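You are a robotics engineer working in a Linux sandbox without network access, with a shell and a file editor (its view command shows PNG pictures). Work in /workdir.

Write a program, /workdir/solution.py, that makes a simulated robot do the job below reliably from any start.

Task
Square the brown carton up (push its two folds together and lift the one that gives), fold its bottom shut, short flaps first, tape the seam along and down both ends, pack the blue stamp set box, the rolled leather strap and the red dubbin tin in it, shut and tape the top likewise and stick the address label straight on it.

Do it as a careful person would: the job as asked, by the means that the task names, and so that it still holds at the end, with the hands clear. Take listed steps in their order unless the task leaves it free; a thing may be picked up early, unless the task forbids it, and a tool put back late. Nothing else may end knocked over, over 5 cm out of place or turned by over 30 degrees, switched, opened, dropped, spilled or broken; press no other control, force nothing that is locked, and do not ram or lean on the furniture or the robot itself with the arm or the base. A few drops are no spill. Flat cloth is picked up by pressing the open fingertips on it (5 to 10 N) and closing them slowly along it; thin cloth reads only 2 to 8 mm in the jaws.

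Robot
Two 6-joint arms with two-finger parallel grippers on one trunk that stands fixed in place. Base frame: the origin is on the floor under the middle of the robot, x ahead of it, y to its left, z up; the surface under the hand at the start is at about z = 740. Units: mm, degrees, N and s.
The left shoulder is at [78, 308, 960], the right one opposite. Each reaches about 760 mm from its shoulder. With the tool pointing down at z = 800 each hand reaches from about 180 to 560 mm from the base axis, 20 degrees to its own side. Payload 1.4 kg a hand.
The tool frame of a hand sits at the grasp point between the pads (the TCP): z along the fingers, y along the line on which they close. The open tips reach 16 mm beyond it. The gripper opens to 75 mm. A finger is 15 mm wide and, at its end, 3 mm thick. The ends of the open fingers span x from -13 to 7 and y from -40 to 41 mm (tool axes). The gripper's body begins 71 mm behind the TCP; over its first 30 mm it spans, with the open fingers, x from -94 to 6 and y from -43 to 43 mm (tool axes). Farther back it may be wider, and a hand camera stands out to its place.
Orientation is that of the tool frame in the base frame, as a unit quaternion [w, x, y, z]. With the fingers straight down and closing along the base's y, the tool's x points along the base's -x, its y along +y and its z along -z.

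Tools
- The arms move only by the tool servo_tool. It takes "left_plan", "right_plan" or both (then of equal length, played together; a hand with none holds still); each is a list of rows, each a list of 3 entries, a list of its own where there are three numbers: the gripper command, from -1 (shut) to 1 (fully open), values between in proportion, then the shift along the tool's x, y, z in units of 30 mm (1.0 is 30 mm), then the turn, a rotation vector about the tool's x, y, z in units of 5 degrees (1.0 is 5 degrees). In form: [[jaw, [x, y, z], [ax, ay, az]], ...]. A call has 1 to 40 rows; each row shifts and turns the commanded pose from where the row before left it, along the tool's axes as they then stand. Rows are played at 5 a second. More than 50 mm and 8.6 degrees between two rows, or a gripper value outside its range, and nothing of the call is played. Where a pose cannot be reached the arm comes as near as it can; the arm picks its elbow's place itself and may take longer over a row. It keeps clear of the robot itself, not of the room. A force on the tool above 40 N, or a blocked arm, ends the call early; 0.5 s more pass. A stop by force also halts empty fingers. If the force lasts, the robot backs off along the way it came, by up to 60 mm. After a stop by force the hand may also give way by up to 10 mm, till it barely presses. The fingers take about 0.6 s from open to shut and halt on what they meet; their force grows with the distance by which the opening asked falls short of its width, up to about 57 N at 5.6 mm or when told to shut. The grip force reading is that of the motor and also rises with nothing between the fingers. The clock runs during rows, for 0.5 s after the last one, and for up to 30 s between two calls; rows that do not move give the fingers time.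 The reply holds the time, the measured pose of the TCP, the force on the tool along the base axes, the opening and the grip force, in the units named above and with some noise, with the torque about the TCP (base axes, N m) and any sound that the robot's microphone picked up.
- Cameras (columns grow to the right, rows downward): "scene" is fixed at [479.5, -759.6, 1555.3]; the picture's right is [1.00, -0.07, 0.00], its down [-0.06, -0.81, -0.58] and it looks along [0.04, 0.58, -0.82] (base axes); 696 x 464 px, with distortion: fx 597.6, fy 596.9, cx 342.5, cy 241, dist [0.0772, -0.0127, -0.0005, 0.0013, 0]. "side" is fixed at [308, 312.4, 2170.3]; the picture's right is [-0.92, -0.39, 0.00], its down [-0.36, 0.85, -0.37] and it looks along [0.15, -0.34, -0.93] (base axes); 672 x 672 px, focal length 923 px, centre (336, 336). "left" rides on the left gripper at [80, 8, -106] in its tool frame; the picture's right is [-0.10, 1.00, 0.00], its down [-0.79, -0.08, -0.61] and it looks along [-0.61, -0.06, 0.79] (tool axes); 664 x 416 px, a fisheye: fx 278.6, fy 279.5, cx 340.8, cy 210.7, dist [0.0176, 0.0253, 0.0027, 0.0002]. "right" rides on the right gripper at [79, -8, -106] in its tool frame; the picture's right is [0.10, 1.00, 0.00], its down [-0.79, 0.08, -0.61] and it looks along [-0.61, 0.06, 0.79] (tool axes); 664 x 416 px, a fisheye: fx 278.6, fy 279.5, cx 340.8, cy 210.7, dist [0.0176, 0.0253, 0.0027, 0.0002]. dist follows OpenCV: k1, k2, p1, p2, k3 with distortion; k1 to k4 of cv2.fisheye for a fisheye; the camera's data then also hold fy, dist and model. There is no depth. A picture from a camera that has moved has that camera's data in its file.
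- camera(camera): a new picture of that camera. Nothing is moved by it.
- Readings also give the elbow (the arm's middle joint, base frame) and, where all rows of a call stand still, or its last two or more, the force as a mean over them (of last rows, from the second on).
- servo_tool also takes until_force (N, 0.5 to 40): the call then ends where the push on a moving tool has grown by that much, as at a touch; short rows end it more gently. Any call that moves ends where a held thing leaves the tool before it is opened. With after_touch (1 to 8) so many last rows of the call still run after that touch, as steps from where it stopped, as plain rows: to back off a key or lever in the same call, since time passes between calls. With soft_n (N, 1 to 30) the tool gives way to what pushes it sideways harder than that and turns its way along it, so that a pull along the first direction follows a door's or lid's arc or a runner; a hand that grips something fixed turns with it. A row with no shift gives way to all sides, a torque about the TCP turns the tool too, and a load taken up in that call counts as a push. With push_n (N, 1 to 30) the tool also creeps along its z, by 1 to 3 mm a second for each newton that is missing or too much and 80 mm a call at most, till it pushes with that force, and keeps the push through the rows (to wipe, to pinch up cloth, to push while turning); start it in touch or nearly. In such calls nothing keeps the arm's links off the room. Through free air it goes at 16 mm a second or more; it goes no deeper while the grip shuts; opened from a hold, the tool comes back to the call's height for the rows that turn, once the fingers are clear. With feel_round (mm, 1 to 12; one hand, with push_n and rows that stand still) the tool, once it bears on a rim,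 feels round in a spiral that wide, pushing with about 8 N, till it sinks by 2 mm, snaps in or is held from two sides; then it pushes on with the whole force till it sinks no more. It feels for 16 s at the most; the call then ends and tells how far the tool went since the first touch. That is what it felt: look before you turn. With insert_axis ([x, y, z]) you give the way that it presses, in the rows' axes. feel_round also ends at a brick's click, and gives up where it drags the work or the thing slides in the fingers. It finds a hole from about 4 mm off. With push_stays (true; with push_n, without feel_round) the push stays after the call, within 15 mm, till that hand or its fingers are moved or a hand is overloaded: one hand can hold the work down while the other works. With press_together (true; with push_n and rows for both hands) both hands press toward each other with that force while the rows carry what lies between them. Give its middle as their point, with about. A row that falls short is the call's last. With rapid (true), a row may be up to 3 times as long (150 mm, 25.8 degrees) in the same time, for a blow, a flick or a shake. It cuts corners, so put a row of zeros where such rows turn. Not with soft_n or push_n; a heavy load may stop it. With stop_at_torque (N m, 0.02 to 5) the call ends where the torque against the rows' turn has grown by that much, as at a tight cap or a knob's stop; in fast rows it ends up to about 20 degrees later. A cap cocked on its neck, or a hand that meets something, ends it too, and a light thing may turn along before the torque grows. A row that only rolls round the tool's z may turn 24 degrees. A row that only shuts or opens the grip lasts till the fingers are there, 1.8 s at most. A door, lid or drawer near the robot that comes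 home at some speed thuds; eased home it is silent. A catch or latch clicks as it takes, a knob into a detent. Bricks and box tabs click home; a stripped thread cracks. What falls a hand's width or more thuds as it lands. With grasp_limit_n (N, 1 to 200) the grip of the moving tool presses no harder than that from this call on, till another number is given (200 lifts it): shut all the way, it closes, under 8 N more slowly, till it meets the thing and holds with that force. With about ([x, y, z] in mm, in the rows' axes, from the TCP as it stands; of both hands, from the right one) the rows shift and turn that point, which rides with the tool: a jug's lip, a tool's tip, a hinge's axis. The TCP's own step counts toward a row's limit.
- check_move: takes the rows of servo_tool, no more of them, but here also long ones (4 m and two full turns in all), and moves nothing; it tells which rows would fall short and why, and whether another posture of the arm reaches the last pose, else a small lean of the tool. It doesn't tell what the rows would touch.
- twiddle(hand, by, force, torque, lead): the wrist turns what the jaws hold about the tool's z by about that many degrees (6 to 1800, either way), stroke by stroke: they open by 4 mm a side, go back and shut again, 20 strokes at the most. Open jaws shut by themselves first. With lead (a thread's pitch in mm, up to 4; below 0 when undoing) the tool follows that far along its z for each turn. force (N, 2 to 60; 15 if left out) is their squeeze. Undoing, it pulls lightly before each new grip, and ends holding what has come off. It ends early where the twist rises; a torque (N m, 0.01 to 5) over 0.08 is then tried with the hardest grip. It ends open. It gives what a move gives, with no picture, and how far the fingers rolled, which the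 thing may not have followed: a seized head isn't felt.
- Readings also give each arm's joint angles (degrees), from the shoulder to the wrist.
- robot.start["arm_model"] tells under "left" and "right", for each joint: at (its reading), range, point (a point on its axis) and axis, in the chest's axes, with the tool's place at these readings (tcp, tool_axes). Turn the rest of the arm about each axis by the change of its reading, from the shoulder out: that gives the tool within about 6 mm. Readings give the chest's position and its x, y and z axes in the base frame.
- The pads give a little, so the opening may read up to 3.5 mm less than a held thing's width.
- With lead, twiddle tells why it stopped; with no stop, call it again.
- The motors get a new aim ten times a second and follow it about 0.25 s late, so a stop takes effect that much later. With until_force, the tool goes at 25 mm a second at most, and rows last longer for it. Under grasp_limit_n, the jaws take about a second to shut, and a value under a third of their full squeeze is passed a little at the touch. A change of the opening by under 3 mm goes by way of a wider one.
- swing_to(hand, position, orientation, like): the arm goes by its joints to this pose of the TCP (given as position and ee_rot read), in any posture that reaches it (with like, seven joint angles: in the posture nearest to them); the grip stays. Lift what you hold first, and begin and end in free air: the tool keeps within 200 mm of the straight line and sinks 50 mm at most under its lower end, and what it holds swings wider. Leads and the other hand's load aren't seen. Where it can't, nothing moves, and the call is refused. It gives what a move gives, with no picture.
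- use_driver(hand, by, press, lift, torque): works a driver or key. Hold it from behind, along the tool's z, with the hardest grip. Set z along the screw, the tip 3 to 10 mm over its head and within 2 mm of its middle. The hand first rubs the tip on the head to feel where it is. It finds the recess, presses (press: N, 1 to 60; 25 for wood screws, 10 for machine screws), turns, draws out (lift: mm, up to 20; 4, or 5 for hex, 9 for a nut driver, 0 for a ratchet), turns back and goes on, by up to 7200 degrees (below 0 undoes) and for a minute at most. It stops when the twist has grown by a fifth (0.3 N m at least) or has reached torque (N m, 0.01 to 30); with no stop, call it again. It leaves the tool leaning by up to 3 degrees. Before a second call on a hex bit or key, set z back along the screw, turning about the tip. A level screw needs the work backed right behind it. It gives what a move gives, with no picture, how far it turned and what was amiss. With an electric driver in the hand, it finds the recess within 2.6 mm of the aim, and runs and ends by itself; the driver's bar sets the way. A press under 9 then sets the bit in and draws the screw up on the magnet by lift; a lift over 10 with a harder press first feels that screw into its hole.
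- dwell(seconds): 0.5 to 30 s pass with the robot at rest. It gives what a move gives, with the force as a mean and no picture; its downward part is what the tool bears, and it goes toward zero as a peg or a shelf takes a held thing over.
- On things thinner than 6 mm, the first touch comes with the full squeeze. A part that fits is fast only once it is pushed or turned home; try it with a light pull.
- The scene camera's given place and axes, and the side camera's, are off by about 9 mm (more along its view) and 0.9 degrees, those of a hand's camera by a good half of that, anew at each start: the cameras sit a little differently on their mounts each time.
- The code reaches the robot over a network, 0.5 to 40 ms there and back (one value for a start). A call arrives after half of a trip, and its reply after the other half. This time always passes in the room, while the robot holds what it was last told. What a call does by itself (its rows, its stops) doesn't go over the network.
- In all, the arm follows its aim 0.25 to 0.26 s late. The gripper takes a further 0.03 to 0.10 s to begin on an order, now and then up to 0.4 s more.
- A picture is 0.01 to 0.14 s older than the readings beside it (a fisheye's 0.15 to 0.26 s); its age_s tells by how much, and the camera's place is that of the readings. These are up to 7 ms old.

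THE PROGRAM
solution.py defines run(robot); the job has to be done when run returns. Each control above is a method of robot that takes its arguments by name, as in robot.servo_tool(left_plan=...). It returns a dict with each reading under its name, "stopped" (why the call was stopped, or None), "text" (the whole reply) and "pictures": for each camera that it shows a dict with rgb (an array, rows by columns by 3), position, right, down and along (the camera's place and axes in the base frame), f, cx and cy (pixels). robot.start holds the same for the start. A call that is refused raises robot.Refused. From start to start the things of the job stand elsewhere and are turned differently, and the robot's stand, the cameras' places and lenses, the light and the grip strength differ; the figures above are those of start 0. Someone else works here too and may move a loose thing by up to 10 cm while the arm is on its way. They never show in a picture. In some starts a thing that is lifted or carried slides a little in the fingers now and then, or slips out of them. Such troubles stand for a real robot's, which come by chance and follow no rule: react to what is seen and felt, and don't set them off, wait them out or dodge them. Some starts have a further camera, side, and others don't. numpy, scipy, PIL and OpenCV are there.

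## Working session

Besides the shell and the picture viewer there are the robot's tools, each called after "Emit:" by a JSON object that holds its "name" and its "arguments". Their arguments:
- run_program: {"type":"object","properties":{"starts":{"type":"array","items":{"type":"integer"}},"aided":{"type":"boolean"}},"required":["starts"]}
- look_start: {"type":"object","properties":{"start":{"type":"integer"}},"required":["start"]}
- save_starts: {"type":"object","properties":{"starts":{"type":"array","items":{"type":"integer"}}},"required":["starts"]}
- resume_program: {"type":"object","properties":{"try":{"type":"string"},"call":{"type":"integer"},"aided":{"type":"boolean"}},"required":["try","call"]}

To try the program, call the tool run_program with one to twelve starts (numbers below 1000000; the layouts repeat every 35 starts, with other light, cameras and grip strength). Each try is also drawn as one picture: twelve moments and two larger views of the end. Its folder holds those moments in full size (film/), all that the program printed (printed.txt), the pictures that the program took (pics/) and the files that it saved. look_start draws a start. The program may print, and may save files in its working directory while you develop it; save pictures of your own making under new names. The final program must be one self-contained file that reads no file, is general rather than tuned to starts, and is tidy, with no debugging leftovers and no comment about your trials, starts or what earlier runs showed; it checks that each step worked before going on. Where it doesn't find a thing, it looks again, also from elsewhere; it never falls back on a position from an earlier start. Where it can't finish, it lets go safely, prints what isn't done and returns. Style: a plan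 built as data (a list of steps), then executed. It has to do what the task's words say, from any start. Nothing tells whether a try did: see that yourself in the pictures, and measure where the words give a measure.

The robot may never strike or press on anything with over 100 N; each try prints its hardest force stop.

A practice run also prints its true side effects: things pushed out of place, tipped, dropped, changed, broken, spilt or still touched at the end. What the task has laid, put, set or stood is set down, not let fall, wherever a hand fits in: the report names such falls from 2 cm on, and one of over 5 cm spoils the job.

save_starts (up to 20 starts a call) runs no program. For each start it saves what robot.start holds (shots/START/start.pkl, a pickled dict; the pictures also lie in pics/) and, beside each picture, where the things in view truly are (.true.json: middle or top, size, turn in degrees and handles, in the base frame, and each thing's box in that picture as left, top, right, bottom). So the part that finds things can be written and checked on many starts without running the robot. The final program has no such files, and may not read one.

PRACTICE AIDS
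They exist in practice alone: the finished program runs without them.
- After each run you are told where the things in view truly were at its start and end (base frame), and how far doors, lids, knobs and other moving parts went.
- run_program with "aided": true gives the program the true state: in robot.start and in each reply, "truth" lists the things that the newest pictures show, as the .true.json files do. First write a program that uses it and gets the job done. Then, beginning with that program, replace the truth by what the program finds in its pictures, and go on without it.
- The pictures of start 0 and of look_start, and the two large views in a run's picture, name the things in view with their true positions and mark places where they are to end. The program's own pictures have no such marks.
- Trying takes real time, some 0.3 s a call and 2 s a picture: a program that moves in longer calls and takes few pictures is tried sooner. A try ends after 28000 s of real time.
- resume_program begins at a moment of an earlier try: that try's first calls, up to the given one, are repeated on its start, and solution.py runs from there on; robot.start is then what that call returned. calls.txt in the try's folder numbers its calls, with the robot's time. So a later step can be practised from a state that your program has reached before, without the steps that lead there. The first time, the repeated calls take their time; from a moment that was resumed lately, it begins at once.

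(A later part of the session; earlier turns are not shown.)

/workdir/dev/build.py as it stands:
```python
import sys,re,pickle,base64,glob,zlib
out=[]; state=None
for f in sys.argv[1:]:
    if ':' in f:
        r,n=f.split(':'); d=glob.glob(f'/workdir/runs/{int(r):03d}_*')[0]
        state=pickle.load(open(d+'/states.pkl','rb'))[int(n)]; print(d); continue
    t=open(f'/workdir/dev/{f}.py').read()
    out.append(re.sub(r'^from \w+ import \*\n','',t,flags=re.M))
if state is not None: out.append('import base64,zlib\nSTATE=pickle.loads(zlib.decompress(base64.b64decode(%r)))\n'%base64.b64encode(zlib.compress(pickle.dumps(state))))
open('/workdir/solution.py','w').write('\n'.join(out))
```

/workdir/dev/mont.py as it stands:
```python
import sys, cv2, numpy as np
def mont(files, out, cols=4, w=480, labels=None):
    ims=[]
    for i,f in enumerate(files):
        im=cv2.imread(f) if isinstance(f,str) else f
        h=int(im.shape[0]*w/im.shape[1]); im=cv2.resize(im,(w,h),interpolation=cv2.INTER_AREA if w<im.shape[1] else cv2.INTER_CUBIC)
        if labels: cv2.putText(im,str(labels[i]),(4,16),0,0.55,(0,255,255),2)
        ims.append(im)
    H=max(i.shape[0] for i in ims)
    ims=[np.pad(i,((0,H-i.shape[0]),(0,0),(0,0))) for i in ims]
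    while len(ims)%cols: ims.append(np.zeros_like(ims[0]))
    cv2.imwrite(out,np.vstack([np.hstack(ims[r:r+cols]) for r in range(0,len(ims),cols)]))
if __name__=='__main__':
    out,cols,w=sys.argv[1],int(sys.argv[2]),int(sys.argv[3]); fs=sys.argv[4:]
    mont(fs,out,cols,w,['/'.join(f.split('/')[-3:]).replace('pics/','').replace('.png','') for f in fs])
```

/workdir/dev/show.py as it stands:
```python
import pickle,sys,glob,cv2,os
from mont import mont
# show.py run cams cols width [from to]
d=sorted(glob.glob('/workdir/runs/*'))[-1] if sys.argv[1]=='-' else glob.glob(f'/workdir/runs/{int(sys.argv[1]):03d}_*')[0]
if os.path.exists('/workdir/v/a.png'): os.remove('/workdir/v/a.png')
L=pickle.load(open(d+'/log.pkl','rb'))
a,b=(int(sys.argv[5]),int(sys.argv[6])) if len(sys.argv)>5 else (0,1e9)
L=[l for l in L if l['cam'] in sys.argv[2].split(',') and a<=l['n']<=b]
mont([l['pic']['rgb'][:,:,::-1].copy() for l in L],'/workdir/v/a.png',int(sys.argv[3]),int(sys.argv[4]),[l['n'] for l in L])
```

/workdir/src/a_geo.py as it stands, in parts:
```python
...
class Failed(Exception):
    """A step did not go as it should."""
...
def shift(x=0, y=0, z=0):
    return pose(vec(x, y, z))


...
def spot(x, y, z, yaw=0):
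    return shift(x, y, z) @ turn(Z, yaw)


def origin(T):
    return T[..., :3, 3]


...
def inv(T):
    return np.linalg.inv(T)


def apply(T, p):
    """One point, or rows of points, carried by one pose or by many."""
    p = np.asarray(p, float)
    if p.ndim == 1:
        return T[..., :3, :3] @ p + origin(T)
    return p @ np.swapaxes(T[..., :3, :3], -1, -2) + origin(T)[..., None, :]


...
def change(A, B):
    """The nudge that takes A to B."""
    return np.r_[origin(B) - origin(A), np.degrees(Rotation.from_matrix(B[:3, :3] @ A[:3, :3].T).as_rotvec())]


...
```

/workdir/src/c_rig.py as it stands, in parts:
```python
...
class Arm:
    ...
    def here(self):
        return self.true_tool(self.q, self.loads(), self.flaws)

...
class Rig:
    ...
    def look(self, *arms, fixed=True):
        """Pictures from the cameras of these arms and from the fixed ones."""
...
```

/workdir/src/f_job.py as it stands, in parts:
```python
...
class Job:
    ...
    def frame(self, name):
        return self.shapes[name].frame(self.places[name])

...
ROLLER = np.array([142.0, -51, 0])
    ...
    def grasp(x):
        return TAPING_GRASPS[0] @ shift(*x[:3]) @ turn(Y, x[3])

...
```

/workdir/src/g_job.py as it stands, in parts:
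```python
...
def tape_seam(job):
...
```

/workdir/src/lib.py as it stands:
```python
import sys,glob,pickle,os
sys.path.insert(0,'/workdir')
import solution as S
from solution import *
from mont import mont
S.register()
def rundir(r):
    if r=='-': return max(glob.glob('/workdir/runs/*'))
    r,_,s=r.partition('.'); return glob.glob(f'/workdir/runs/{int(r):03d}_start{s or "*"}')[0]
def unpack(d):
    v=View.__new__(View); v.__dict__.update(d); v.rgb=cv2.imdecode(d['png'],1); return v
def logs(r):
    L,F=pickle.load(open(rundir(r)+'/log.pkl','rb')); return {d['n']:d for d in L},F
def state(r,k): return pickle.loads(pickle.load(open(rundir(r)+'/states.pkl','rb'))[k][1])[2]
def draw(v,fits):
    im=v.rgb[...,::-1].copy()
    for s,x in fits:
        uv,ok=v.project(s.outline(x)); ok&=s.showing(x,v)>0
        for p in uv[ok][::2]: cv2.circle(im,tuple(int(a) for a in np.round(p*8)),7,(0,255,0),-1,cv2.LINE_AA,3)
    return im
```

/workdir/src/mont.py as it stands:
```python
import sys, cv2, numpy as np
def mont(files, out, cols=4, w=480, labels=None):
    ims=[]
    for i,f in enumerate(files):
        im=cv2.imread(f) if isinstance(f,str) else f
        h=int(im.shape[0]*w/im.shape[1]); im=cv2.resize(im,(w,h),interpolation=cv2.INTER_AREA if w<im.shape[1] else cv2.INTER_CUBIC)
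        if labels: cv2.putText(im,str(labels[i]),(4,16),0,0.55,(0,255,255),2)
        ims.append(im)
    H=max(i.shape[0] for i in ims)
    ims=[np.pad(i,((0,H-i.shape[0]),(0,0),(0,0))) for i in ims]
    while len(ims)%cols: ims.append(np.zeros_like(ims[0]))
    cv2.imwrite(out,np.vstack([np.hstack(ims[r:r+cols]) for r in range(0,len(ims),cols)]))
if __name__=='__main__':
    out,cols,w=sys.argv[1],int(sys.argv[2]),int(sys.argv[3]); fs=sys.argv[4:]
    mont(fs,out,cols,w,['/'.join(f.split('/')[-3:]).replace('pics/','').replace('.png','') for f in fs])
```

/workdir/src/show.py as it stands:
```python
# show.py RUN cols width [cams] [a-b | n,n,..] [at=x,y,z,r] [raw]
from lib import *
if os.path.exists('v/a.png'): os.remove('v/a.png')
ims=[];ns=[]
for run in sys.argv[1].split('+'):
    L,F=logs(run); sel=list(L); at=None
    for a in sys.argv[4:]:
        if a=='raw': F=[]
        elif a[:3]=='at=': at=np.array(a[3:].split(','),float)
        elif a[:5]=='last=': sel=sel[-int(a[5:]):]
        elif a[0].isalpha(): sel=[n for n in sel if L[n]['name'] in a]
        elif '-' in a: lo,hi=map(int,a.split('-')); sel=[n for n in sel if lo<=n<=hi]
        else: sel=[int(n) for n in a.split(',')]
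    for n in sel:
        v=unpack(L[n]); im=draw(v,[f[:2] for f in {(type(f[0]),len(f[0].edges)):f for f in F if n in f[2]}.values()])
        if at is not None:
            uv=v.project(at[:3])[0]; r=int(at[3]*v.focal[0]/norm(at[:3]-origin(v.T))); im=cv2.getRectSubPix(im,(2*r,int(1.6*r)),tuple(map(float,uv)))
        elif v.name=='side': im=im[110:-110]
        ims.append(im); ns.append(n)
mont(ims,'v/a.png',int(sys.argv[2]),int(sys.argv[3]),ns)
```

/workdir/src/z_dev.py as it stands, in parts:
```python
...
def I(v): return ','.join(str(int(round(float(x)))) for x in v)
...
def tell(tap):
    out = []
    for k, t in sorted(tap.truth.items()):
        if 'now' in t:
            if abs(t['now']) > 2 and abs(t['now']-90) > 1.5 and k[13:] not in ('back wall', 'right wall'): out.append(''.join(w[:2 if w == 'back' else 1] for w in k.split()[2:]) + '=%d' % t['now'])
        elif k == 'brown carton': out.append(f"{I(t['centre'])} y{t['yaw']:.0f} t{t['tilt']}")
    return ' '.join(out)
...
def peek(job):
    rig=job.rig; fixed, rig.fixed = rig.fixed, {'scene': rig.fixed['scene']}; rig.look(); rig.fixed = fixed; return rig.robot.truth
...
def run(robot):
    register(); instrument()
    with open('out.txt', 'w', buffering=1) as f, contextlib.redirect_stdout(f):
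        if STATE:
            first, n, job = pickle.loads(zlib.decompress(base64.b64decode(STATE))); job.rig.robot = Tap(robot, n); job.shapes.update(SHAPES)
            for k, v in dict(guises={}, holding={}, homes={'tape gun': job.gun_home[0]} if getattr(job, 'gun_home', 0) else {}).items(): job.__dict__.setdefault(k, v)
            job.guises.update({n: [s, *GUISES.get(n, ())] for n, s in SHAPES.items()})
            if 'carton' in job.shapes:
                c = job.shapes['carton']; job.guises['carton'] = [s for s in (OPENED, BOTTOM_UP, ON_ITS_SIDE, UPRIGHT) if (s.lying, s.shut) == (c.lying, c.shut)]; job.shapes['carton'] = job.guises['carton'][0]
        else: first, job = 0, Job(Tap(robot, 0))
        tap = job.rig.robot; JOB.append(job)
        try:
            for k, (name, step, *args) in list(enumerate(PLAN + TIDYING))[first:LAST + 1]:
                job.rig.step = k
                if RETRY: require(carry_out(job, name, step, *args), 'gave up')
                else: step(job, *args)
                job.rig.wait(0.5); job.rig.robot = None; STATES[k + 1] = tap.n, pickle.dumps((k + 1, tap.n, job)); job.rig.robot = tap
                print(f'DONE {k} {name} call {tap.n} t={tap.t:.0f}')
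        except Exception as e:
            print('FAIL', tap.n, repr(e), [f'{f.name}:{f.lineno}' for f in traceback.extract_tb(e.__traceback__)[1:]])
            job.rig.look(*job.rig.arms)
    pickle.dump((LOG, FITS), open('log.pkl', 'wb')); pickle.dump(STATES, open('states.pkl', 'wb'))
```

Emit:
{"name": "resume_program", "arguments": {"try": "087_start12", "call": 228, "aided": true}}

```text
start 12: the program ran to its end; ended at 426 s after 72 calls; force stops 0; side effects: none; picture: runs/090_start12/film.png
truly, at the start (base frame, mm): brown carton middle [434.0, -118.0, 742.0], turned -106.0 degrees; blue stamp set box middle [415.0, 169.0, 762.0], turned -93.0 degrees; brown carton inside top [391.0, -106.0, 828.0], turned -106.0 degrees; rolled leather strap middle [330.0, 217.0, 760.0], turned -93.0 degrees; red dubbin tin middle [325.0, 131.0, 764.0], turned -93.0 degrees; address label middle [559.0, 151.0, 815.0], turned -128.0 degrees; brown carton left bottom flap middle [357.0, -60.0, 749.0], turned to 0.0 degrees (shut 90.0, open 0.0); brown carton front bottom flap middle [344.0, -92.0, 742.0], turned to 0.0 degrees (shut 90.0, open 0.0); brown carton back bottom flap middle [298.0, -256.0, 752.0], turned to 0.0 degrees (shut 90.0, open 0.0); brown carton left wall middle [444.0, -84.0, 749.0], turned to 2.0 degrees (shut 90.0, open 0.0); brown carton back wall middle [389.0, -281.0, 752.0], turned to 178.0 degrees (shut 90.0, open 0.0); brown carton left top flap middle [530.0, -108.0, 749.0], turned to 0.0 degrees (shut 90.0, open 0.0); brown carton front top flap middle [525.0, -143.0, 742.0], turned to 0.0 degrees (shut 90.0, open 0.0); prize tray middle [370.0, 172.0, 746.0], turned -93.0 degrees; brown carton back top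 flap middle [479.0, -306.0, 752.0], turned to 0.0 degrees (shut 90.0, open 0.0); label feeder middle [580.0, 135.0, 777.0], turned -128.0 degrees
truly, at the end (base frame, mm): brown carton middle [416.0, -292.0, 876.0], turned -51.0 degrees; blue stamp set box middle [415.0, 169.0, 762.0], turned -93.0 degrees; brown carton inside top [483.0, -238.0, 921.0], turned -51.0 degrees; rolled leather strap middle [330.0, 217.0, 760.0], turned -93.0 degrees; red dubbin tin middle [325.0, 131.0, 764.0], turned -93.0 degrees; address label middle [559.0, 151.0, 815.0], turned -128.0 degrees; brown carton right bottom flap middle [536.0, -301.0, 923.0], turned to 90.0 degrees (shut 90.0, open 0.0); brown carton right wall middle [562.0, -335.0, 876.0], turned to 87.7 degrees (shut 90.0, open 0.0); brown carton front bottom flap middle [449.0, -265.0, 927.0], turned to 90.2 degrees (shut 90.0, open 0.0); brown carton left wall middle [409.0, -145.0, 876.0], turned to 87.7 degrees (shut 90.0, open 0.0); brown carton left bottom flap middle [435.0, -180.0, 923.0], turned to 90.0 degrees (shut 90.0, open 0.0); brown carton back bottom flap middle [521.0, -215.0, 927.0], turned to 90.3 degrees (shut 90.0, open 0.0); brown carton right top flap middle [562.0, -335.0, 787.0], turned to -0.0 degrees (shut 90.0, open 0.0); brown carton left top flap middle [409.0, -145.0, 787.0], turned to 0.0 degrees (shut 90.0, open 0.0); brown carton front top flap middle [416.0, -292.0, 783.0], turned to 0.9 degrees (shut 90.0, open 0.0); brown carton back wall middle [555.0, -188.0, 876.0], turned to 92.3 degrees (shut 90.0, open 0.0)
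truly, parts that move: brown carton left bottom flap turns from 90 (shut) to 0 (open) degrees: 0 at the start, 0 to 90 on the way, 90 at the end; brown carton front bottom flap turns from 90 (shut) to 0 (open) degrees: 0 at the start, 0 to 90.3 on the way, 90.2 at the end; brown carton back bottom flap turns from 90 (shut) to 0 (open) degrees: 0 at the start, 0 to 90.3 on the way, 90.3 at the end; brown carton left wall turns from 90 (shut) to 0 (open) degrees: 2 at the start, 2 to 87.7 on the way, 87.7 at the end; brown carton back wall turns from 90 (shut) to 0 (open) degrees: 178 at the start, 92.3 to 178 on the way, 92.3 at the end; brown carton left top flap turns from 90 (shut) to 0 (open) degrees: 0 at the start, 0 to 0 on the way, 0 at the end; brown carton front top flap turns from 90 (shut) to 0 (open) degrees: 0 at the start, 0 to 3.4 on the way, 0.9 at the end; brown carton back top flap turns from 90 (shut) to 0 (open) degrees: 0 at the start, 0 to 0.7 on the way, 0.7 at the end
```

```bash
cd /workdir; cat runs/090_start12/out.txt | cut -c1-250
```

```text
  see 233 carton 483,-244,34,2,93,90,91,92 ev 71  | 404,-289,876 y-55 t90 ftf=3 lw=87
  see 238 tape gun 401,-560,44 ev 95,98 
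    240 take_gun r e-8,14,-13,3,1,-1 F0,1,1 w60/0 
    242 take_gun r e-3,2,-5,0,0,-1 F-1,0,0 w60/0 
    245 take_gun r e1,0,0,0,0,0 F0,-2,2 w22/50 
    246 take_gun r eR-1,6,-3 F1,0,-6 w22/50 
  held 249 [ 0.2 -0.2 -0.1  0.   0.5  0. ]
    250 press r eR3,9,-6 F3,-2,-4 w22/50 
    251 settle r eR3,0,2 F1,0,-6 w22/50 
    252 settle r eR-2,-1,5 F-2,2,-5 w22/50 
    253 settle r eR-5,3,0 F-1,-1,-3 w22/50 
    254 press r eR-3,4,-8 F6,-6,-3 w22/50 
    255 press r eR-5,5,-8 F4,-4,-7 w22/50 
    256 press r eR-4,6,-8 F2,-3,-5 w22/50 
    257 press r eR-3,6,-4 F0,0,-5 w22/50 
    258 press r eR-4,4,-9 F0,0,-6 w22/50 
    259 settle r eR-1,2,-1 F0,0,-4 w22/50 
    260 settle r eR2,-4,4 F-3,1,-6 w22/50 
    261 press r eR2,-3,1 F4,-2,-3 w22/50 
    262 settle r eR4,-5,0 F1,0,-6 w22/50 
    263 press r eR-1,0,0 F1,-2,4 w22/49 rip
    264 press r eR0,2,0 F0,-2,7 w22/50 rip
    265 press r eR-2,0,-1 F2,-1,6 w22/50 rip
    266 press r eR-3,5,-1 F2,-1,5 w22/51 rip
    267 tape_seam l e-1,-1,5,1,-3,0 F-4,2,-1 w0/35 
    268 tape_seam l e-6,1,2,0,0,0 F-2,6,20 w0/35 
    269 press r eR-6,4,-2 F1,0,4 w22/50 riprip
    270 press r eR-9,1,-3 F1,0,3 w22/50 ripriprip
    271 press r eR-8,-1,-2 F1,-1,3 w22/50 
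    272 press r eR-5,11,-4 F0,-1,-3 w22/50 
    273 press r eR4,8,6 F0,0,-1 w22/50 
    274 press r eR3,7,6 F1,0,-3 w22/50 
    275 settle r eR-2,1,0 F0,-1,-2 w22/50 
    276 press r eR-3,-3,5 F-2,6,-5 w22/50 rip
    277 press r eR-5,-4,4 F-4,4,-2 w22/50 rip
    278 press r eR-4,-4,6 F-4,5,-3 w22/50 rip
    279 heard snap
    279 press r eR1,1,7 F-2,3,-6 w22/50 
    280 press r eR9,5,13 F-2,3,-6 w22/50 
    281 press r eR10,6,13 F0,-1,-5 w22/50 
    282 press r eR8,7,11 F0,-1,-6 w22/50 
    283 tape_seam l e-5,-1,3,0,-1,0 F2,-1,0 w0/34 
    285 settle r eR0,-1,-6 F0,0,-5 w22/50 
    286 lay_gun r eR2,5,-2 F0,-1,1 w22/50 
    287 lay_gun r e0,7,-4,1,-1,-1 F0,0,2 w50/0 
    288 lay_gun r e-2,7,-9,2,-1,0 F0,0,-1 w50/0 
  spy rips 11 0
  see 295 carton 490,-242,38,1,90,85,89,89 ev 72  | 416,-292,876 y-51 t90 lw=87
  spy tape 1,1,0,0,1,1 0,1,0,0,1,1
FAIL 295 Failed('the tape does not cover the seam and both ends') ['tape_seam:1695', 'require:26']
```

```bash
cd /workdir && for r in 087_start10 087_start11 087_start21 077_start3 077_start8; do echo $r; grep -A9 "held [0-9]" runs/$r/out.txt | grep "press r" | awk '{printf "%s %s | ", $4,$5} END{print ""}'; grep -B12 "held [0-9]" runs/$r/out.txt | grep "see.*carton" | cut -c1-90; done
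cat > src/x_tape.py <<'E'
def exp(job):
    job.right.adrift=True
    tape_seam(job)
E
python3 src/build.py from=87.12:5 last=5 trace=1-19 exp=tape
```

```text
087_start10
eR3,2,2 F4,-3,-3 | eR-1,3,0 F1,-5,-5 | eR-2,4,-1 F6,-6,-4 | eR-2,6,-2 F2,-3,-5 | eR-1,6,3 F2,-3,-3 | eR0,-2,-2 F3,-2,-3 | eR5,-3,-1 F0,-1,-6 | eR-5,1,-3 F6,-8,-4 | eR-4,1,-3 F3,-5,-6 | eR-3,1,-4 F4,-5,-7 | eR-2,2,-2 F1,-2,-5 | eR-1,-1,-1 F4,-1,-3 | eR-1,0,0 F4,-2,-3 | 
  see 192 carton 482,-245,31,1,91,88,89,90 ev 66  | 408,-288,876 y-58 t90 ftf=3 lw=87
  see 555 carton 488,-266,34,0,93,91,91,91 ev 74  | 562,-219,792 y-56 t90
087_start11
eR1,0,2 F4,-4,-3 | eR-1,3,2 F6,-8,-3 | eR-1,3,0 F4,-6,-6 | eR-1,5,2 F2,-4,-6 | eR0,9,6 F-1,1,-5 | eR1,-2,1 F4,-2,-2 | eR2,0,2 F3,-2,-4 | eR0,2,2 F5,-3,-4 | eR-2,2,1 F5,-8,-6 | eR-2,1,-2 F4,-6,-6 | eR-2,1,-2 F5,-5,-5 | eR-1,9,4 F1,0,-5 | eR-1,0,0 F2,-1,-5 | eR1,-4,2 F4,-3,-4 | 
  see 193 carton 485,-243,33,2,91,91,91,92 ev 69  | 418,-289,876 y-58 t90 ftf=2 lw=87
  see 500 carton 488,-275,37,-1,91,90,90,89 ev 71  | 566,-225,792 y-54 t90
087_start21
eR-1,5,2 F4,-2,-4 | eR1,1,0 F6,-7,-3 | eR-1,3,0 F3,-5,-6 | eR-1,5,2 F0,-2,-7 | eR2,5,1 F0,-1,-4 | eR1,1,-2 F2,-1,-4 | eR0,0,2 F3,-2,-3 | eR2,6,3 F2,-2,-5 | eR-2,-1,-6 F8,-8,-4 | eR-3,-1,-7 F4,-5,-6 | eR-2,-1,-5 F3,-5,-6 | eR-1,0,-4 F0,-2,-5 | 
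  see 193 carton 482,-240,32,0,91,90,90,89 ev 63  | 406,-289,876 y-59 t90 ftf=3 lw=87
  see 486 carton 490,-264,34,-1,91,88,90,92 ev 83  | 563,-223,792 y-56 t90
077_start3
eR0,0,1 F4,-3,-4 | eR-1,10,3 F2,-4,-5 | eR-2,5,-1 F4,-6,-6 | eR-2,7,2 F1,-4,-5 | eR-1,7,3 F0,1,-5 | eR1,-3,0 F3,-2,-3 | eR-1,2,1 F5,-3,-4 | eR-2,3,-1 F7,-8,-5 | eR-2,2,-3 F4,-5,-6 | eR-2,2,-3 F4,-6,-6 | eR-1,3,-1 F1,-1,-5 | 
  see 195 carton 482,-253,32,0,89,90,89,88 ev 53  | 406,-291,876 y-58 t90 ftf=3 lw=87
  see 538 carton 496,-272,38,-1,93,90,92,90 ev 68  | 566,-220,792 y-52 t90
077_start8
eR0,2,-1 F4,-3,-3 | eR0,4,2 F7,-7,-3 | eR-1,3,0 F5,-5,-6 | eR-2,5,1 F2,-4,-6 | eR0,5,2 F3,-2,-3 | eR1,-3,0 F1,-1,-5 | eR1,-4,-1 F4,-2,-2 | eR1,-3,1 F2,-2,5 | eR0,0,1 F4,-2,-5 | eR1,3,1 F5,-7,-5 | eR0,0,-2 F4,-6,-7 | eR0,0,-1 F4,-4,-6 | eR1,3,1 F1,-1,-5 | eR2,-4,1 F2,-1,-4 | 
  see 193 carton 488,-243,33,2,93,91,88,93 ev 77  | 414,-284,876 y-57 t90 lw=87
  see 516 carton 497,-276,41,-1,53,89,51,87 ev 59  | 561,-212,792 y-48 t90 batf=52 ftf=52 
  see 528 carton 460,-228,30,-3,53,90,52,88 ev 63  | 534,-178,792 y-59 t90 batf=52 ftf=52 
  see 537 carton 459,-228,31,0,92,93,90,90 ev 72  | 534,-178,792 y-59 t90
resume 087_start12 228
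```

Emit:
{"name": "resume_program", "arguments": {"try": "087_start12", "call": 228, "aided": true}}

```text
start 12: the program ran to its end; ended at 318 s after 5 calls; force stops 0; side effects: prize carton back bottom is still touched; prize carton front bottom is still touched; picture: runs/091_start12/film.png
truly, at the start (base frame, mm): brown carton middle [434.0, -118.0, 742.0], turned -106.0 degrees; blue stamp set box middle [415.0, 169.0, 762.0], turned -93.0 degrees; brown carton inside top [391.0, -106.0, 828.0], turned -106.0 degrees; rolled leather strap middle [330.0, 217.0, 760.0], turned -93.0 degrees; red dubbin tin middle [325.0, 131.0, 764.0], turned -93.0 degrees; address label middle [559.0, 151.0, 815.0], turned -128.0 degrees; brown carton left bottom flap middle [357.0, -60.0, 749.0], turned to 0.0 degrees (shut 90.0, open 0.0); brown carton front bottom flap middle [344.0, -92.0, 742.0], turned to 0.0 degrees (shut 90.0, open 0.0); brown carton back bottom flap middle [298.0, -256.0, 752.0], turned to 0.0 degrees (shut 90.0, open 0.0); brown carton left wall middle [444.0, -84.0, 749.0], turned to 2.0 degrees (shut 90.0, open 0.0); brown carton back wall middle [389.0, -281.0, 752.0], turned to 178.0 degrees (shut 90.0, open 0.0); brown carton left top flap middle [530.0, -108.0, 749.0], turned to 0.0 degrees (shut 90.0, open 0.0); brown carton front top flap middle [525.0, -143.0, 742.0], turned to 0.0 degrees (shut 90.0, open 0.0); prize tray middle [370.0, 172.0, 746.0], turned -93.0 degrees; brown carton back top flap middle [479.0, -306.0, 752.0], turned to 0.0 degrees (shut 90.0, open 0.0); label feeder middle [580.0, 135.0, 777.0], turned -128.0 degrees
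truly, at the end (base frame, mm): brown carton middle [404.0, -289.0, 876.0], turned -55.0 degrees; blue stamp set box middle [415.0, 169.0, 762.0], turned -93.0 degrees; brown carton inside top [475.0, -239.0, 921.0], turned -55.0 degrees; rolled leather strap middle [330.0, 217.0, 760.0], turned -93.0 degrees; red dubbin tin middle [325.0, 131.0, 764.0], turned -93.0 degrees; address label middle [559.0, 151.0, 815.0], turned -128.0 degrees; brown carton left bottom flap middle [431.0, -178.0, 923.0], turned to 90.0 degrees (shut 90.0, open 0.0); brown carton front bottom flap middle [439.0, -264.0, 927.0], turned to 90.3 degrees (shut 90.0, open 0.0); brown carton left wall middle [408.0, -142.0, 876.0], turned to 87.7 degrees (shut 90.0, open 0.0); brown carton back bottom flap middle [515.0, -220.0, 927.0], turned to 90.3 degrees (shut 90.0, open 0.0); brown carton right bottom flap middle [523.0, -306.0, 923.0], turned to 90.0 degrees (shut 90.0, open 0.0); brown carton back wall middle [550.0, -195.0, 876.0], turned to 92.3 degrees (shut 90.0, open 0.0); brown carton left top flap middle [408.0, -142.0, 786.0], turned to 0.0 degrees (shut 90.0, open 0.0); brown carton right wall middle [546.0, -342.0, 876.0], turned to 87.7 degrees (shut 90.0, open 0.0); brown carton front top flap middle [406.0, -287.0, 783.0], turned to 3.3 degrees (shut 90.0, open 0.0); brown carton back top flap middle [550.0, -195.0, 783.0], turned to 0.3 degrees (shut 90.0, open 0.0)
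truly, parts that move: brown carton left bottom flap turns from 90 (shut) to 0 (open) degrees: 0 at the start, 0 to 90 on the way, 90 at the end; brown carton front bottom flap turns from 90 (shut) to 0 (open) degrees: 0 at the start, 0 to 90.3 on the way, 90.3 at the end; brown carton back bottom flap turns from 90 (shut) to 0 (open) degrees: 0 at the start, 0 to 90.3 on the way, 90.3 at the end; brown carton left wall turns from 90 (shut) to 0 (open) degrees: 2 at the start, 2 to 87.7 on the way, 87.7 at the end; brown carton back wall turns from 90 (shut) to 0 (open) degrees: 178 at the start, 92.3 to 178 on the way, 92.3 at the end; brown carton left top flap turns from 90 (shut) to 0 (open) degrees: 0 at the start, 0 to 0 on the way, 0 at the end; brown carton front top flap turns from 90 (shut) to 0 (open) degrees: 0 at the start, 0 to 3.4 on the way, 3.3 at the end; brown carton back top flap turns from 90 (shut) to 0 (open) degrees: 0 at the start, 0 to 0.3 on the way, 0.3 at the end
```

```bash
cd /workdir; (head -22 runs/091_start12/out.txt; tail -4 runs/091_start12/out.txt) | cut -c1-250
```

```text
FAIL 228 AttributeError("'Arm' object has no attribute 'angles'") ['exp:2113', 'tape_seam:1672', 'watch:1054', 'travel:556', 'anchor:440']
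FAIL 228 AttributeError("'Arm' object has no attribute 'angles'") ['exp:2113', 'tape_seam:1672', 'watch:1054', 'travel:556', 'anchor:440']
```

```bash
cd /workdir && sed -i 's/job.rig.robot = Tap(robot, n); job.shapes.update(SHAPES)/job.rig.robot = Tap(robot, n); job.shapes.update(SHAPES); [a.read(robot.start) for a in job.rig.arms]/' src/z_dev.py && python3 src/build.py from=87.12:5 last=5 trace=1-19 exp=tape
```

```text
resume 087_start12 228
```

Emit:
{"name": "resume_program", "arguments": {"try": "087_start12", "call": 228, "aided": true}}

```text
start 12: the program ran to its end; ended at 358 s after 36 calls; force stops 0; side effects: prize carton back bottom is still touched; prize carton front bottom is still touched; prize tape gun is still touched; picture: runs/092_start12/film.png
truly, at the start (base frame, mm): brown carton middle [434.0, -118.0, 742.0], turned -106.0 degrees; blue stamp set box middle [415.0, 169.0, 762.0], turned -93.0 degrees; brown carton inside top [391.0, -106.0, 828.0], turned -106.0 degrees; rolled leather strap middle [330.0, 217.0, 760.0], turned -93.0 degrees; red dubbin tin middle [325.0, 131.0, 764.0], turned -93.0 degrees; address label middle [559.0, 151.0, 815.0], turned -128.0 degrees; brown carton left bottom flap middle [357.0, -60.0, 749.0], turned to 0.0 degrees (shut 90.0, open 0.0); brown carton front bottom flap middle [344.0, -92.0, 742.0], turned to 0.0 degrees (shut 90.0, open 0.0); brown carton back bottom flap middle [298.0, -256.0, 752.0], turned to 0.0 degrees (shut 90.0, open 0.0); brown carton left wall middle [444.0, -84.0, 749.0], turned to 2.0 degrees (shut 90.0, open 0.0); brown carton back wall middle [389.0, -281.0, 752.0], turned to 178.0 degrees (shut 90.0, open 0.0); brown carton left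 top flap middle [530.0, -108.0, 749.0], turned to 0.0 degrees (shut 90.0, open 0.0); brown carton front top flap middle [525.0, -143.0, 742.0], turned to 0.0 degrees (shut 90.0, open 0.0); prize tray middle [370.0, 172.0, 746.0], turned -93.0 degrees; brown carton back top flap middle [479.0, -306.0, 752.0], turned to 0.0 degrees (shut 90.0, open 0.0); label feeder middle [580.0, 135.0, 777.0], turned -128.0 degrees
truly, at the end (base frame, mm): brown carton middle [409.0, -283.0, 876.0], turned -52.0 degrees; blue stamp set box middle [415.0, 169.0, 762.0], turned -93.0 degrees; brown carton inside top [478.0, -230.0, 921.0], turned -52.0 degrees; rolled leather strap middle [330.0, 217.0, 760.0], turned -93.0 degrees; red dubbin tin middle [325.0, 131.0, 764.0], turned -93.0 degrees; address label middle [559.0, 151.0, 815.0], turned -128.0 degrees; brown carton left bottom flap middle [430.0, -171.0, 923.0], turned to 90.0 degrees (shut 90.0, open 0.0); red tape gun middle [564.0, -375.0, 1080.0], turned -74.0 degrees; brown carton left wall middle [405.0, -136.0, 876.0], turned to 87.7 degrees (shut 90.0, open 0.0); brown carton front bottom flap middle [443.0, -257.0, 927.0], turned to 90.3 degrees (shut 90.0, open 0.0); brown carton back bottom flap middle [516.0, -209.0, 927.0], turned to 90.3 degrees (shut 90.0, open 0.0); brown carton back wall middle [550.0, -182.0, 876.0], turned to 92.3 degrees (shut 90.0, open 0.0); brown carton right bottom flap middle [529.0, -294.0, 923.0], turned to 90.0 degrees (shut 90.0, open 0.0); brown carton left top flap middle [406.0, -136.0, 786.0], turned to 0.0 degrees (shut 90.0, open 0.0); brown carton front top flap middle [410.0, -282.0, 783.0], turned to 2.1 degrees (shut 90.0, open 0.0); brown carton back top flap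 middle [550.0, -183.0, 783.0], turned to 1.4 degrees (shut 90.0, open 0.0)
truly, parts that move: brown carton left bottom flap turns from 90 (shut) to 0 (open) degrees: 0 at the start, 0 to 90 on the way, 90 at the end; brown carton front bottom flap turns from 90 (shut) to 0 (open) degrees: 0 at the start, 0 to 90.3 on the way, 90.3 at the end; brown carton back bottom flap turns from 90 (shut) to 0 (open) degrees: 0 at the start, 0 to 90.3 on the way, 90.3 at the end; brown carton left wall turns from 90 (shut) to 0 (open) degrees: 2 at the start, 2 to 87.7 on the way, 87.7 at the end; brown carton back wall turns from 90 (shut) to 0 (open) degrees: 178 at the start, 92.3 to 178 on the way, 92.3 at the end; brown carton left top flap turns from 90 (shut) to 0 (open) degrees: 0 at the start, 0 to 0 on the way, 0 at the end; brown carton front top flap turns from 90 (shut) to 0 (open) degrees: 0 at the start, 0 to 3.4 on the way, 2.1 at the end; brown carton back top flap turns from 90 (shut) to 0 (open) degrees: 0 at the start, 0 to 1.4 on the way, 1.4 at the end
```

```bash
cd /workdir; (head -22 runs/092_start12/out.txt; tail -4 runs/092_start12/out.txt) | cut -c1-250
```

```text
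  see 234 carton 483,-244,34,2,93,89,92,90 ev 71  | 404,-289,876 y-55 t90 ftf=3 lw=87
  see 239 tape gun 401,-561,43 ev 85,98 
    241 take_gun r e1,0,1,0,0,0 F0,0,1 w60/0 
    243 take_gun r e-2,-1,-2,0,0,0 F0,1,1 w60/0 
    246 take_gun r e1,-1,0,0,0,0 F-3,3,2 w22/50 
    247 take_gun r eR0,1,0 F-1,0,-6 w22/50 
  held 250 [-0.8  0.1 -0.3  0.   0.6  0. ]
    251 press r eR2,0,0 F3,-2,-3 w22/50 
    252 press r eR1,4,0 F7,-8,-4 w22/50 
    253 press r eR0,6,-1 F3,-5,-6 w22/50 
    254 press r eR-1,7,2 F0,-2,-5 w22/50 
    255 press r eR0,12,4 F-2,0,-5 w22/50 
    256 press r eR-1,1,-1 F4,-2,-2 w22/50 
    257 press r eR1,-3,0 F4,-2,-3 w22/50 
    258 press r eR-2,-8,-4 F2,-3,0 w22/50 
    259 press r eR-2,-30,-6 F5,-4,2 w22/50 
FAIL 259 Failed('the tape gun is caught') ['exp:2113', 'tape_seam:1683', 'roll:1641', 'require:26']
    257 press r eR1,-3,0 F4,-2,-3 w22/50 
    258 press r eR-2,-8,-4 F2,-3,0 w22/50 
    259 press r eR-2,-30,-6 F5,-4,2 w22/50 
FAIL 259 Failed('the tape gun is caught') ['exp:2113', 'tape_seam:1683', 'roll:1641', 'require:26']
```

```bash
cd /workdir && cat > src/x_tape.py <<'E'
def exp(job):
    job.right.adrift=True
    p=press
    def press2(j,t,**k):
        p(j,t,**k); j.rig.look(j.right); tr=j.rig.robot.truth; g=tr.get('red tape gun'); c=tr['brown carton']
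        box=spot(*c['centre'][:2],origin(j.frame('carton'))[2],c['yaw']+90)@shift(87)
        G=j.right.here@inv(j.grasp[j.right])
        print('   box err',I(change(np.eye(4),inv(j.frame('carton'))@box)),'roller',I(apply(inv(box)@G,ROLLER)),'gun ctr',g and I(apply(inv(G),g['centre'])),'handle',g and I(apply(inv(G),g['handles'][0])),g and (g['yaw'],g['tilt']),tell(j.rig.robot))
        if j.rig.robot.n>275: raise Failed('enough')
    globals()['press']=press2
    g=peek(job)['red tape gun']; G=job.frame('tape gun'); print(I(apply(inv(G),g['centre'])),I(apply(inv(G),g['handles'][0])))
    tape_seam(job)
E
python3 src/build.py from=87.12:5 last=5 trace=1-19 exp=tape
```

```text
resume 087_start12 228
```

Emit:
{"name": "resume_program", "arguments": {"try": "087_start12", "call": 228, "aided": true}}

```text
start 12: the program ran to its end; ended at 318 s after 6 calls; force stops 0; side effects: prize carton back bottom is still touched; prize carton front bottom is still touched; picture: runs/093_start12/film.png
truly, at the start (base frame, mm): brown carton middle [434.0, -118.0, 742.0], turned -106.0 degrees; blue stamp set box middle [415.0, 169.0, 762.0], turned -93.0 degrees; brown carton inside top [391.0, -106.0, 828.0], turned -106.0 degrees; rolled leather strap middle [330.0, 217.0, 760.0], turned -93.0 degrees; red dubbin tin middle [325.0, 131.0, 764.0], turned -93.0 degrees; address label middle [559.0, 151.0, 815.0], turned -128.0 degrees; brown carton left bottom flap middle [357.0, -60.0, 749.0], turned to 0.0 degrees (shut 90.0, open 0.0); brown carton front bottom flap middle [344.0, -92.0, 742.0], turned to 0.0 degrees (shut 90.0, open 0.0); brown carton back bottom flap middle [298.0, -256.0, 752.0], turned to 0.0 degrees (shut 90.0,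 open 0.0); brown carton left wall middle [444.0, -84.0, 749.0], turned to 2.0 degrees (shut 90.0, open 0.0); brown carton back wall middle [389.0, -281.0, 752.0], turned to 178.0 degrees (shut 90.0, open 0.0); brown carton left top flap middle [530.0, -108.0, 749.0], turned to 0.0 degrees (shut 90.0, open 0.0); brown carton front top flap middle [525.0, -143.0, 742.0], turned to 0.0 degrees (shut 90.0, open 0.0); prize tray middle [370.0, 172.0, 746.0], turned -93.0 degrees; brown carton back top flap middle [479.0, -306.0, 752.0], turned to 0.0 degrees (shut 90.0, open 0.0); label feeder middle [580.0, 135.0, 777.0], turned -128.0 degrees
truly, at the end (base frame, mm): brown carton middle [404.0, -289.0, 876.0], turned -55.0 degrees; blue stamp set box middle [415.0, 169.0, 762.0], turned -93.0 degrees; brown carton inside top [475.0, -239.0, 921.0], turned -55.0 degrees; rolled leather strap middle [330.0, 217.0, 760.0], turned -93.0 degrees; red dubbin tin middle [325.0, 131.0, 764.0], turned -93.0 degrees; address label middle [559.0, 151.0, 815.0], turned -128.0 degrees; brown carton left bottom flap middle [431.0, -178.0, 923.0], turned to 90.0 degrees (shut 90.0, open 0.0); brown carton front bottom flap middle [439.0, -264.0, 927.0], turned to 90.3 degrees (shut 90.0, open 0.0); brown carton left wall middle [408.0, -142.0, 876.0], turned to 87.7 degrees (shut 90.0, open 0.0); brown carton back bottom flap middle [515.0, -220.0, 927.0], turned to 90.3 degrees (shut 90.0, open 0.0); brown carton right bottom flap middle [523.0, -306.0, 923.0], turned to 90.0 degrees (shut 90.0, open 0.0); brown carton back wall middle [550.0, -195.0, 876.0], turned to 92.3 degrees (shut 90.0, open 0.0); brown carton left top flap middle [408.0, -142.0, 786.0], turned to 0.0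 degrees (shut 90.0, open 0.0); brown carton right wall middle [546.0, -342.0, 876.0], turned to 87.7 degrees (shut 90.0, open 0.0); brown carton front top flap middle [406.0, -287.0, 783.0], turned to 3.3 degrees (shut 90.0, open 0.0); brown carton back top flap middle [550.0, -195.0, 783.0], turned to 0.3 degrees (shut 90.0, open 0.0)
truly, parts that move: brown carton left bottom flap turns from 90 (shut) to 0 (open) degrees: 0 at the start, 0 to 90 on the way, 90 at the end; brown carton front bottom flap turns from 90 (shut) to 0 (open) degrees: 0 at the start, 0 to 90.3 on the way, 90.3 at the end; brown carton back bottom flap turns from 90 (shut) to 0 (open) degrees: 0 at the start, 0 to 90.3 on the way, 90.3 at the end; brown carton left wall turns from 90 (shut) to 0 (open) degrees: 2 at the start, 2 to 87.7 on the way, 87.7 at the end; brown carton back wall turns from 90 (shut) to 0 (open) degrees: 178 at the start, 92.3 to 178 on the way, 92.3 at the end; brown carton left top flap turns from 90 (shut) to 0 (open) degrees: 0 at the start, 0 to 0 on the way, 0 at the end; brown carton front top flap turns from 90 (shut) to 0 (open) degrees: 0 at the start, 0 to 3.4 on the way, 3.3 at the end; brown carton back top flap turns from 90 (shut) to 0 (open) degrees: 0 at the start, 0 to 0.3 on the way, 0.3 at the end
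```

```bash
cd /workdir; cat runs/093_start12/out.txt | cut -c1-250; python3 src/show.py 93 3 620 256-268 raw
```

```text
FAIL 229 KeyError('red tape gun') ['exp:2121']Traceback (most recent call last):
  File "/workdir/src/show.py", line 20, in <module>
    mont(ims,'v/a.png',int(sys.argv[2]),int(sys.argv[3]),ns)
    ~~~~^^^^^^^^^^^^^^^^^^^^^^^^^^^^^^^^^^^^^^^^^^^^^^^^^^^^
  File "/workdir/src/mont.py", line 9, in mont
    H=max(i.shape[0] for i in ims)
ValueError: max() iterable argument is empty
```

View /workdir/v/a.png

```text
The path /workdir/v/a.png does not exist. Please provide a valid path.
```

```bash
cd /workdir && sed -i "/g=peek(job)/d" src/x_tape.py && sed -i "s/c=tr\['brown carton'\]/c=tr.get('brown carton',dict(centre=[0,0],yaw=0))/" src/x_tape.py && python3 src/build.py from=87.12:5 last=5 trace=1-19 exp=tape
```

```text
resume 087_start12 228
```

Emit:
{"name": "resume_program", "arguments": {"try": "087_start12", "call": 228, "aided": true}}

```text
start 12: the program ran to its end; ended at 359 s after 54 calls; force stops 0; side effects: prize carton back bottom is still touched; prize carton front bottom is still touched; prize tape gun is still touched; picture: runs/094_start12/film.png
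truly, at the start (base frame, mm): brown carton middle [434.0, -118.0, 742.0], turned -106.0 degrees; blue stamp set box middle [415.0, 169.0, 762.0], turned -93.0 degrees; brown carton inside top [391.0, -106.0, 828.0], turned -106.0 degrees; rolled leather strap middle [330.0, 217.0, 760.0], turned -93.0 degrees; red dubbin tin middle [325.0, 131.0, 764.0], turned -93.0 degrees; address label middle [559.0, 151.0, 815.0], turned -128.0 degrees; brown carton left bottom flap middle [357.0, -60.0, 749.0], turned to 0.0 degrees (shut 90.0, open 0.0); brown carton front bottom flap middle [344.0, -92.0, 742.0], turned to 0.0 degrees (shut 90.0, open 0.0); brown carton back bottom flap middle [298.0, -256.0, 752.0], turned to 0.0 degrees (shut 90.0, open 0.0); brown carton left wall middle [444.0, -84.0, 749.0], turned to 2.0 degrees (shut 90.0, open 0.0); brown carton back wall middle [389.0, -281.0, 752.0], turned to 178.0 degrees (shut 90.0, open 0.0); brown carton left top flap middle [530.0, -108.0, 749.0], turned to 0.0 degrees (shut 90.0, open 0.0); brown carton front top flap middle [525.0, -143.0, 742.0], turned to 0.0 degrees (shut 90.0, open 0.0); prize tray middle [370.0, 172.0, 746.0], turned -93.0 degrees; brown carton back top flap middle [479.0, -306.0, 752.0], turned to 0.0 degrees (shut 90.0, open 0.0); label feeder middle [580.0, 135.0, 777.0], turned -128.0 degrees
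truly, at the end (base frame, mm): brown carton middle [408.0, -284.0, 876.0], turned -52.0 degrees; blue stamp set box middle [415.0, 169.0, 762.0], turned -93.0 degrees; brown carton inside top [477.0, -231.0, 921.0], turned -52.0 degrees; rolled leather strap middle [330.0, 217.0, 760.0], turned -93.0 degrees; red dubbin tin middle [325.0, 131.0, 764.0], turned -93.0 degrees; address label middle [559.0, 151.0, 815.0], turned -128.0 degrees; brown carton left bottom flap middle [429.0, -172.0, 923.0], turned to 90.0 degrees (shut 90.0, open 0.0); red tape gun middle [594.0, -416.0, 1057.0], turned 127.0 degrees; brown carton left wall middle [404.0, -137.0, 876.0], turned to 87.8 degrees (shut 90.0, open 0.0); brown carton front bottom flap middle [442.0, -258.0, 927.0], turned to 90.3 degrees (shut 90.0, open 0.0); brown carton back bottom flap middle [515.0, -210.0, 927.0], turned to 90.3 degrees (shut 90.0, open 0.0); brown carton back wall middle [549.0, -183.0, 876.0], turned to 92.2 degrees (shut 90.0, open 0.0); brown carton right bottom flap middle [528.0, -295.0, 923.0], turned to 90.0 degrees (shut 90.0, open 0.0); brown carton left top flap middle [404.0, -137.0, 786.0], turned to 0.0 degrees (shut 90.0, open 0.0); brown carton front top flap middle [410.0, -283.0, 783.0], turned to 3.1 degrees (shut 90.0, open 0.0); brown carton back top flap middle [549.0, -183.0, 783.0], turned to 0.4 degrees (shut 90.0, open 0.0)
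truly, parts that move: brown carton left bottom flap turns from 90 (shut) to 0 (open) degrees: 0 at the start, 0 to 90 on the way, 90 at the end; brown carton front bottom flap turns from 90 (shut) to 0 (open) degrees: 0 at the start, 0 to 90.3 on the way, 90.3 at the end; brown carton back bottom flap turns from 90 (shut) to 0 (open) degrees: 0 at the start, 0 to 90.3 on the way, 90.3 at the end; brown carton left wall turns from 90 (shut) to 0 (open) degrees: 2 at the start, 2 to 87.8 on the way, 87.8 at the end; brown carton back wall turns from 90 (shut) to 0 (open) degrees: 178 at the start, 92.2 to 178 on the way, 92.2 at the end; brown carton left top flap turns from 90 (shut) to 0 (open) degrees: 0 at the start, 0 to 0 on the way, 0 at the end; brown carton front top flap turns from 90 (shut) to 0 (open) degrees: 0 at the start, 0 to 3.4 on the way, 3.1 at the end; brown carton back top flap turns from 90 (shut) to 0 (open) degrees: 0 at the start, 0 to 0.4 on the way, 0.4 at the end
```

```bash
cd /workdir; cat runs/094_start12/out.txt | cut -c1-250; python3 src/show.py 94 3 620 256-268 raw
```

```text
  see 234 carton 482,-242,34,0,91,90,88,90 ev 71  | 404,-288,876 y-55 t90 ftf=3 lw=87
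  see 239 tape gun 401,-561,43 ev 85,98 
    241 take_gun r e0,0,1,0,0,0 F0,0,1 w60/0 
    242 take_gun r e-1,-2,-1,0,0,0 F0,0,1 w60/0 
    245 take_gun r e1,-1,0,0,0,0 F1,-1,0 w22/50 
    246 take_gun r eR-1,1,2 F1,-1,-5 w22/50 
  held 249 [-1.2 -0.2 -0.1  0.  -0.1  0. ]
    250 press r eR0,0,2 F4,-2,-3 w22/50 
    251 settle r eR1,3,-1 F4,-4,-4 w22/50 
    252 settle r eR3,-3,4 F-1,2,-5 w22/50 
    253 settle r eR2,-1,2 F2,0,-3 w22/50 
   box err -3,7,0,0,0,1 roller 2,-154,-1 gun ctr 4,-2,3 handle -89,-19,2 (124.0, 90) 404,-288,876 y-55 t90 ftf=3 lw=87
    258 press r eR-3,2,-1 F6,-7,-5 w22/50 
   box err -2,6,0,0,0,1 roller -3,-140,-3 gun ctr 4,-2,4 handle -89,-19,4 (126.0, 90) 405,-288,876 y-55 t90 ftf=3 lw=87
    263 press r eR-4,5,-4 F4,-5,-5 w22/50 
   box err 2,10,0,0,0,4 roller -17,-140,14 gun ctr 4,-2,4 handle -89,-19,4 (128.0, 89) 408,-284,877 y-52 t90 ftf=3 lw=87
    268 press r eR-3,6,-3 F2,-4,-6 w22/50 
   box err 2,12,0,0,0,4 roller -15,-141,38 gun ctr 4,-2,4 handle -89,-20,4 (127.0, 90) 407,-283,877 y-52 t90 ftf=3 lw=87
    273 press r eR-2,12,5 F-4,2,-5 w22/50 
   box err 2,10,0,0,0,4 roller -15,-133,61 gun ctr 4,-2,3 handle -90,-20,3 (127.0, 90) 408,-284,876 y-52 t90 ftf=3 lw=87
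FAIL 277 Failed('enough') ['exp:2121', 'tape_seam:1681', 'roll:1640', 'press2:2119']
```

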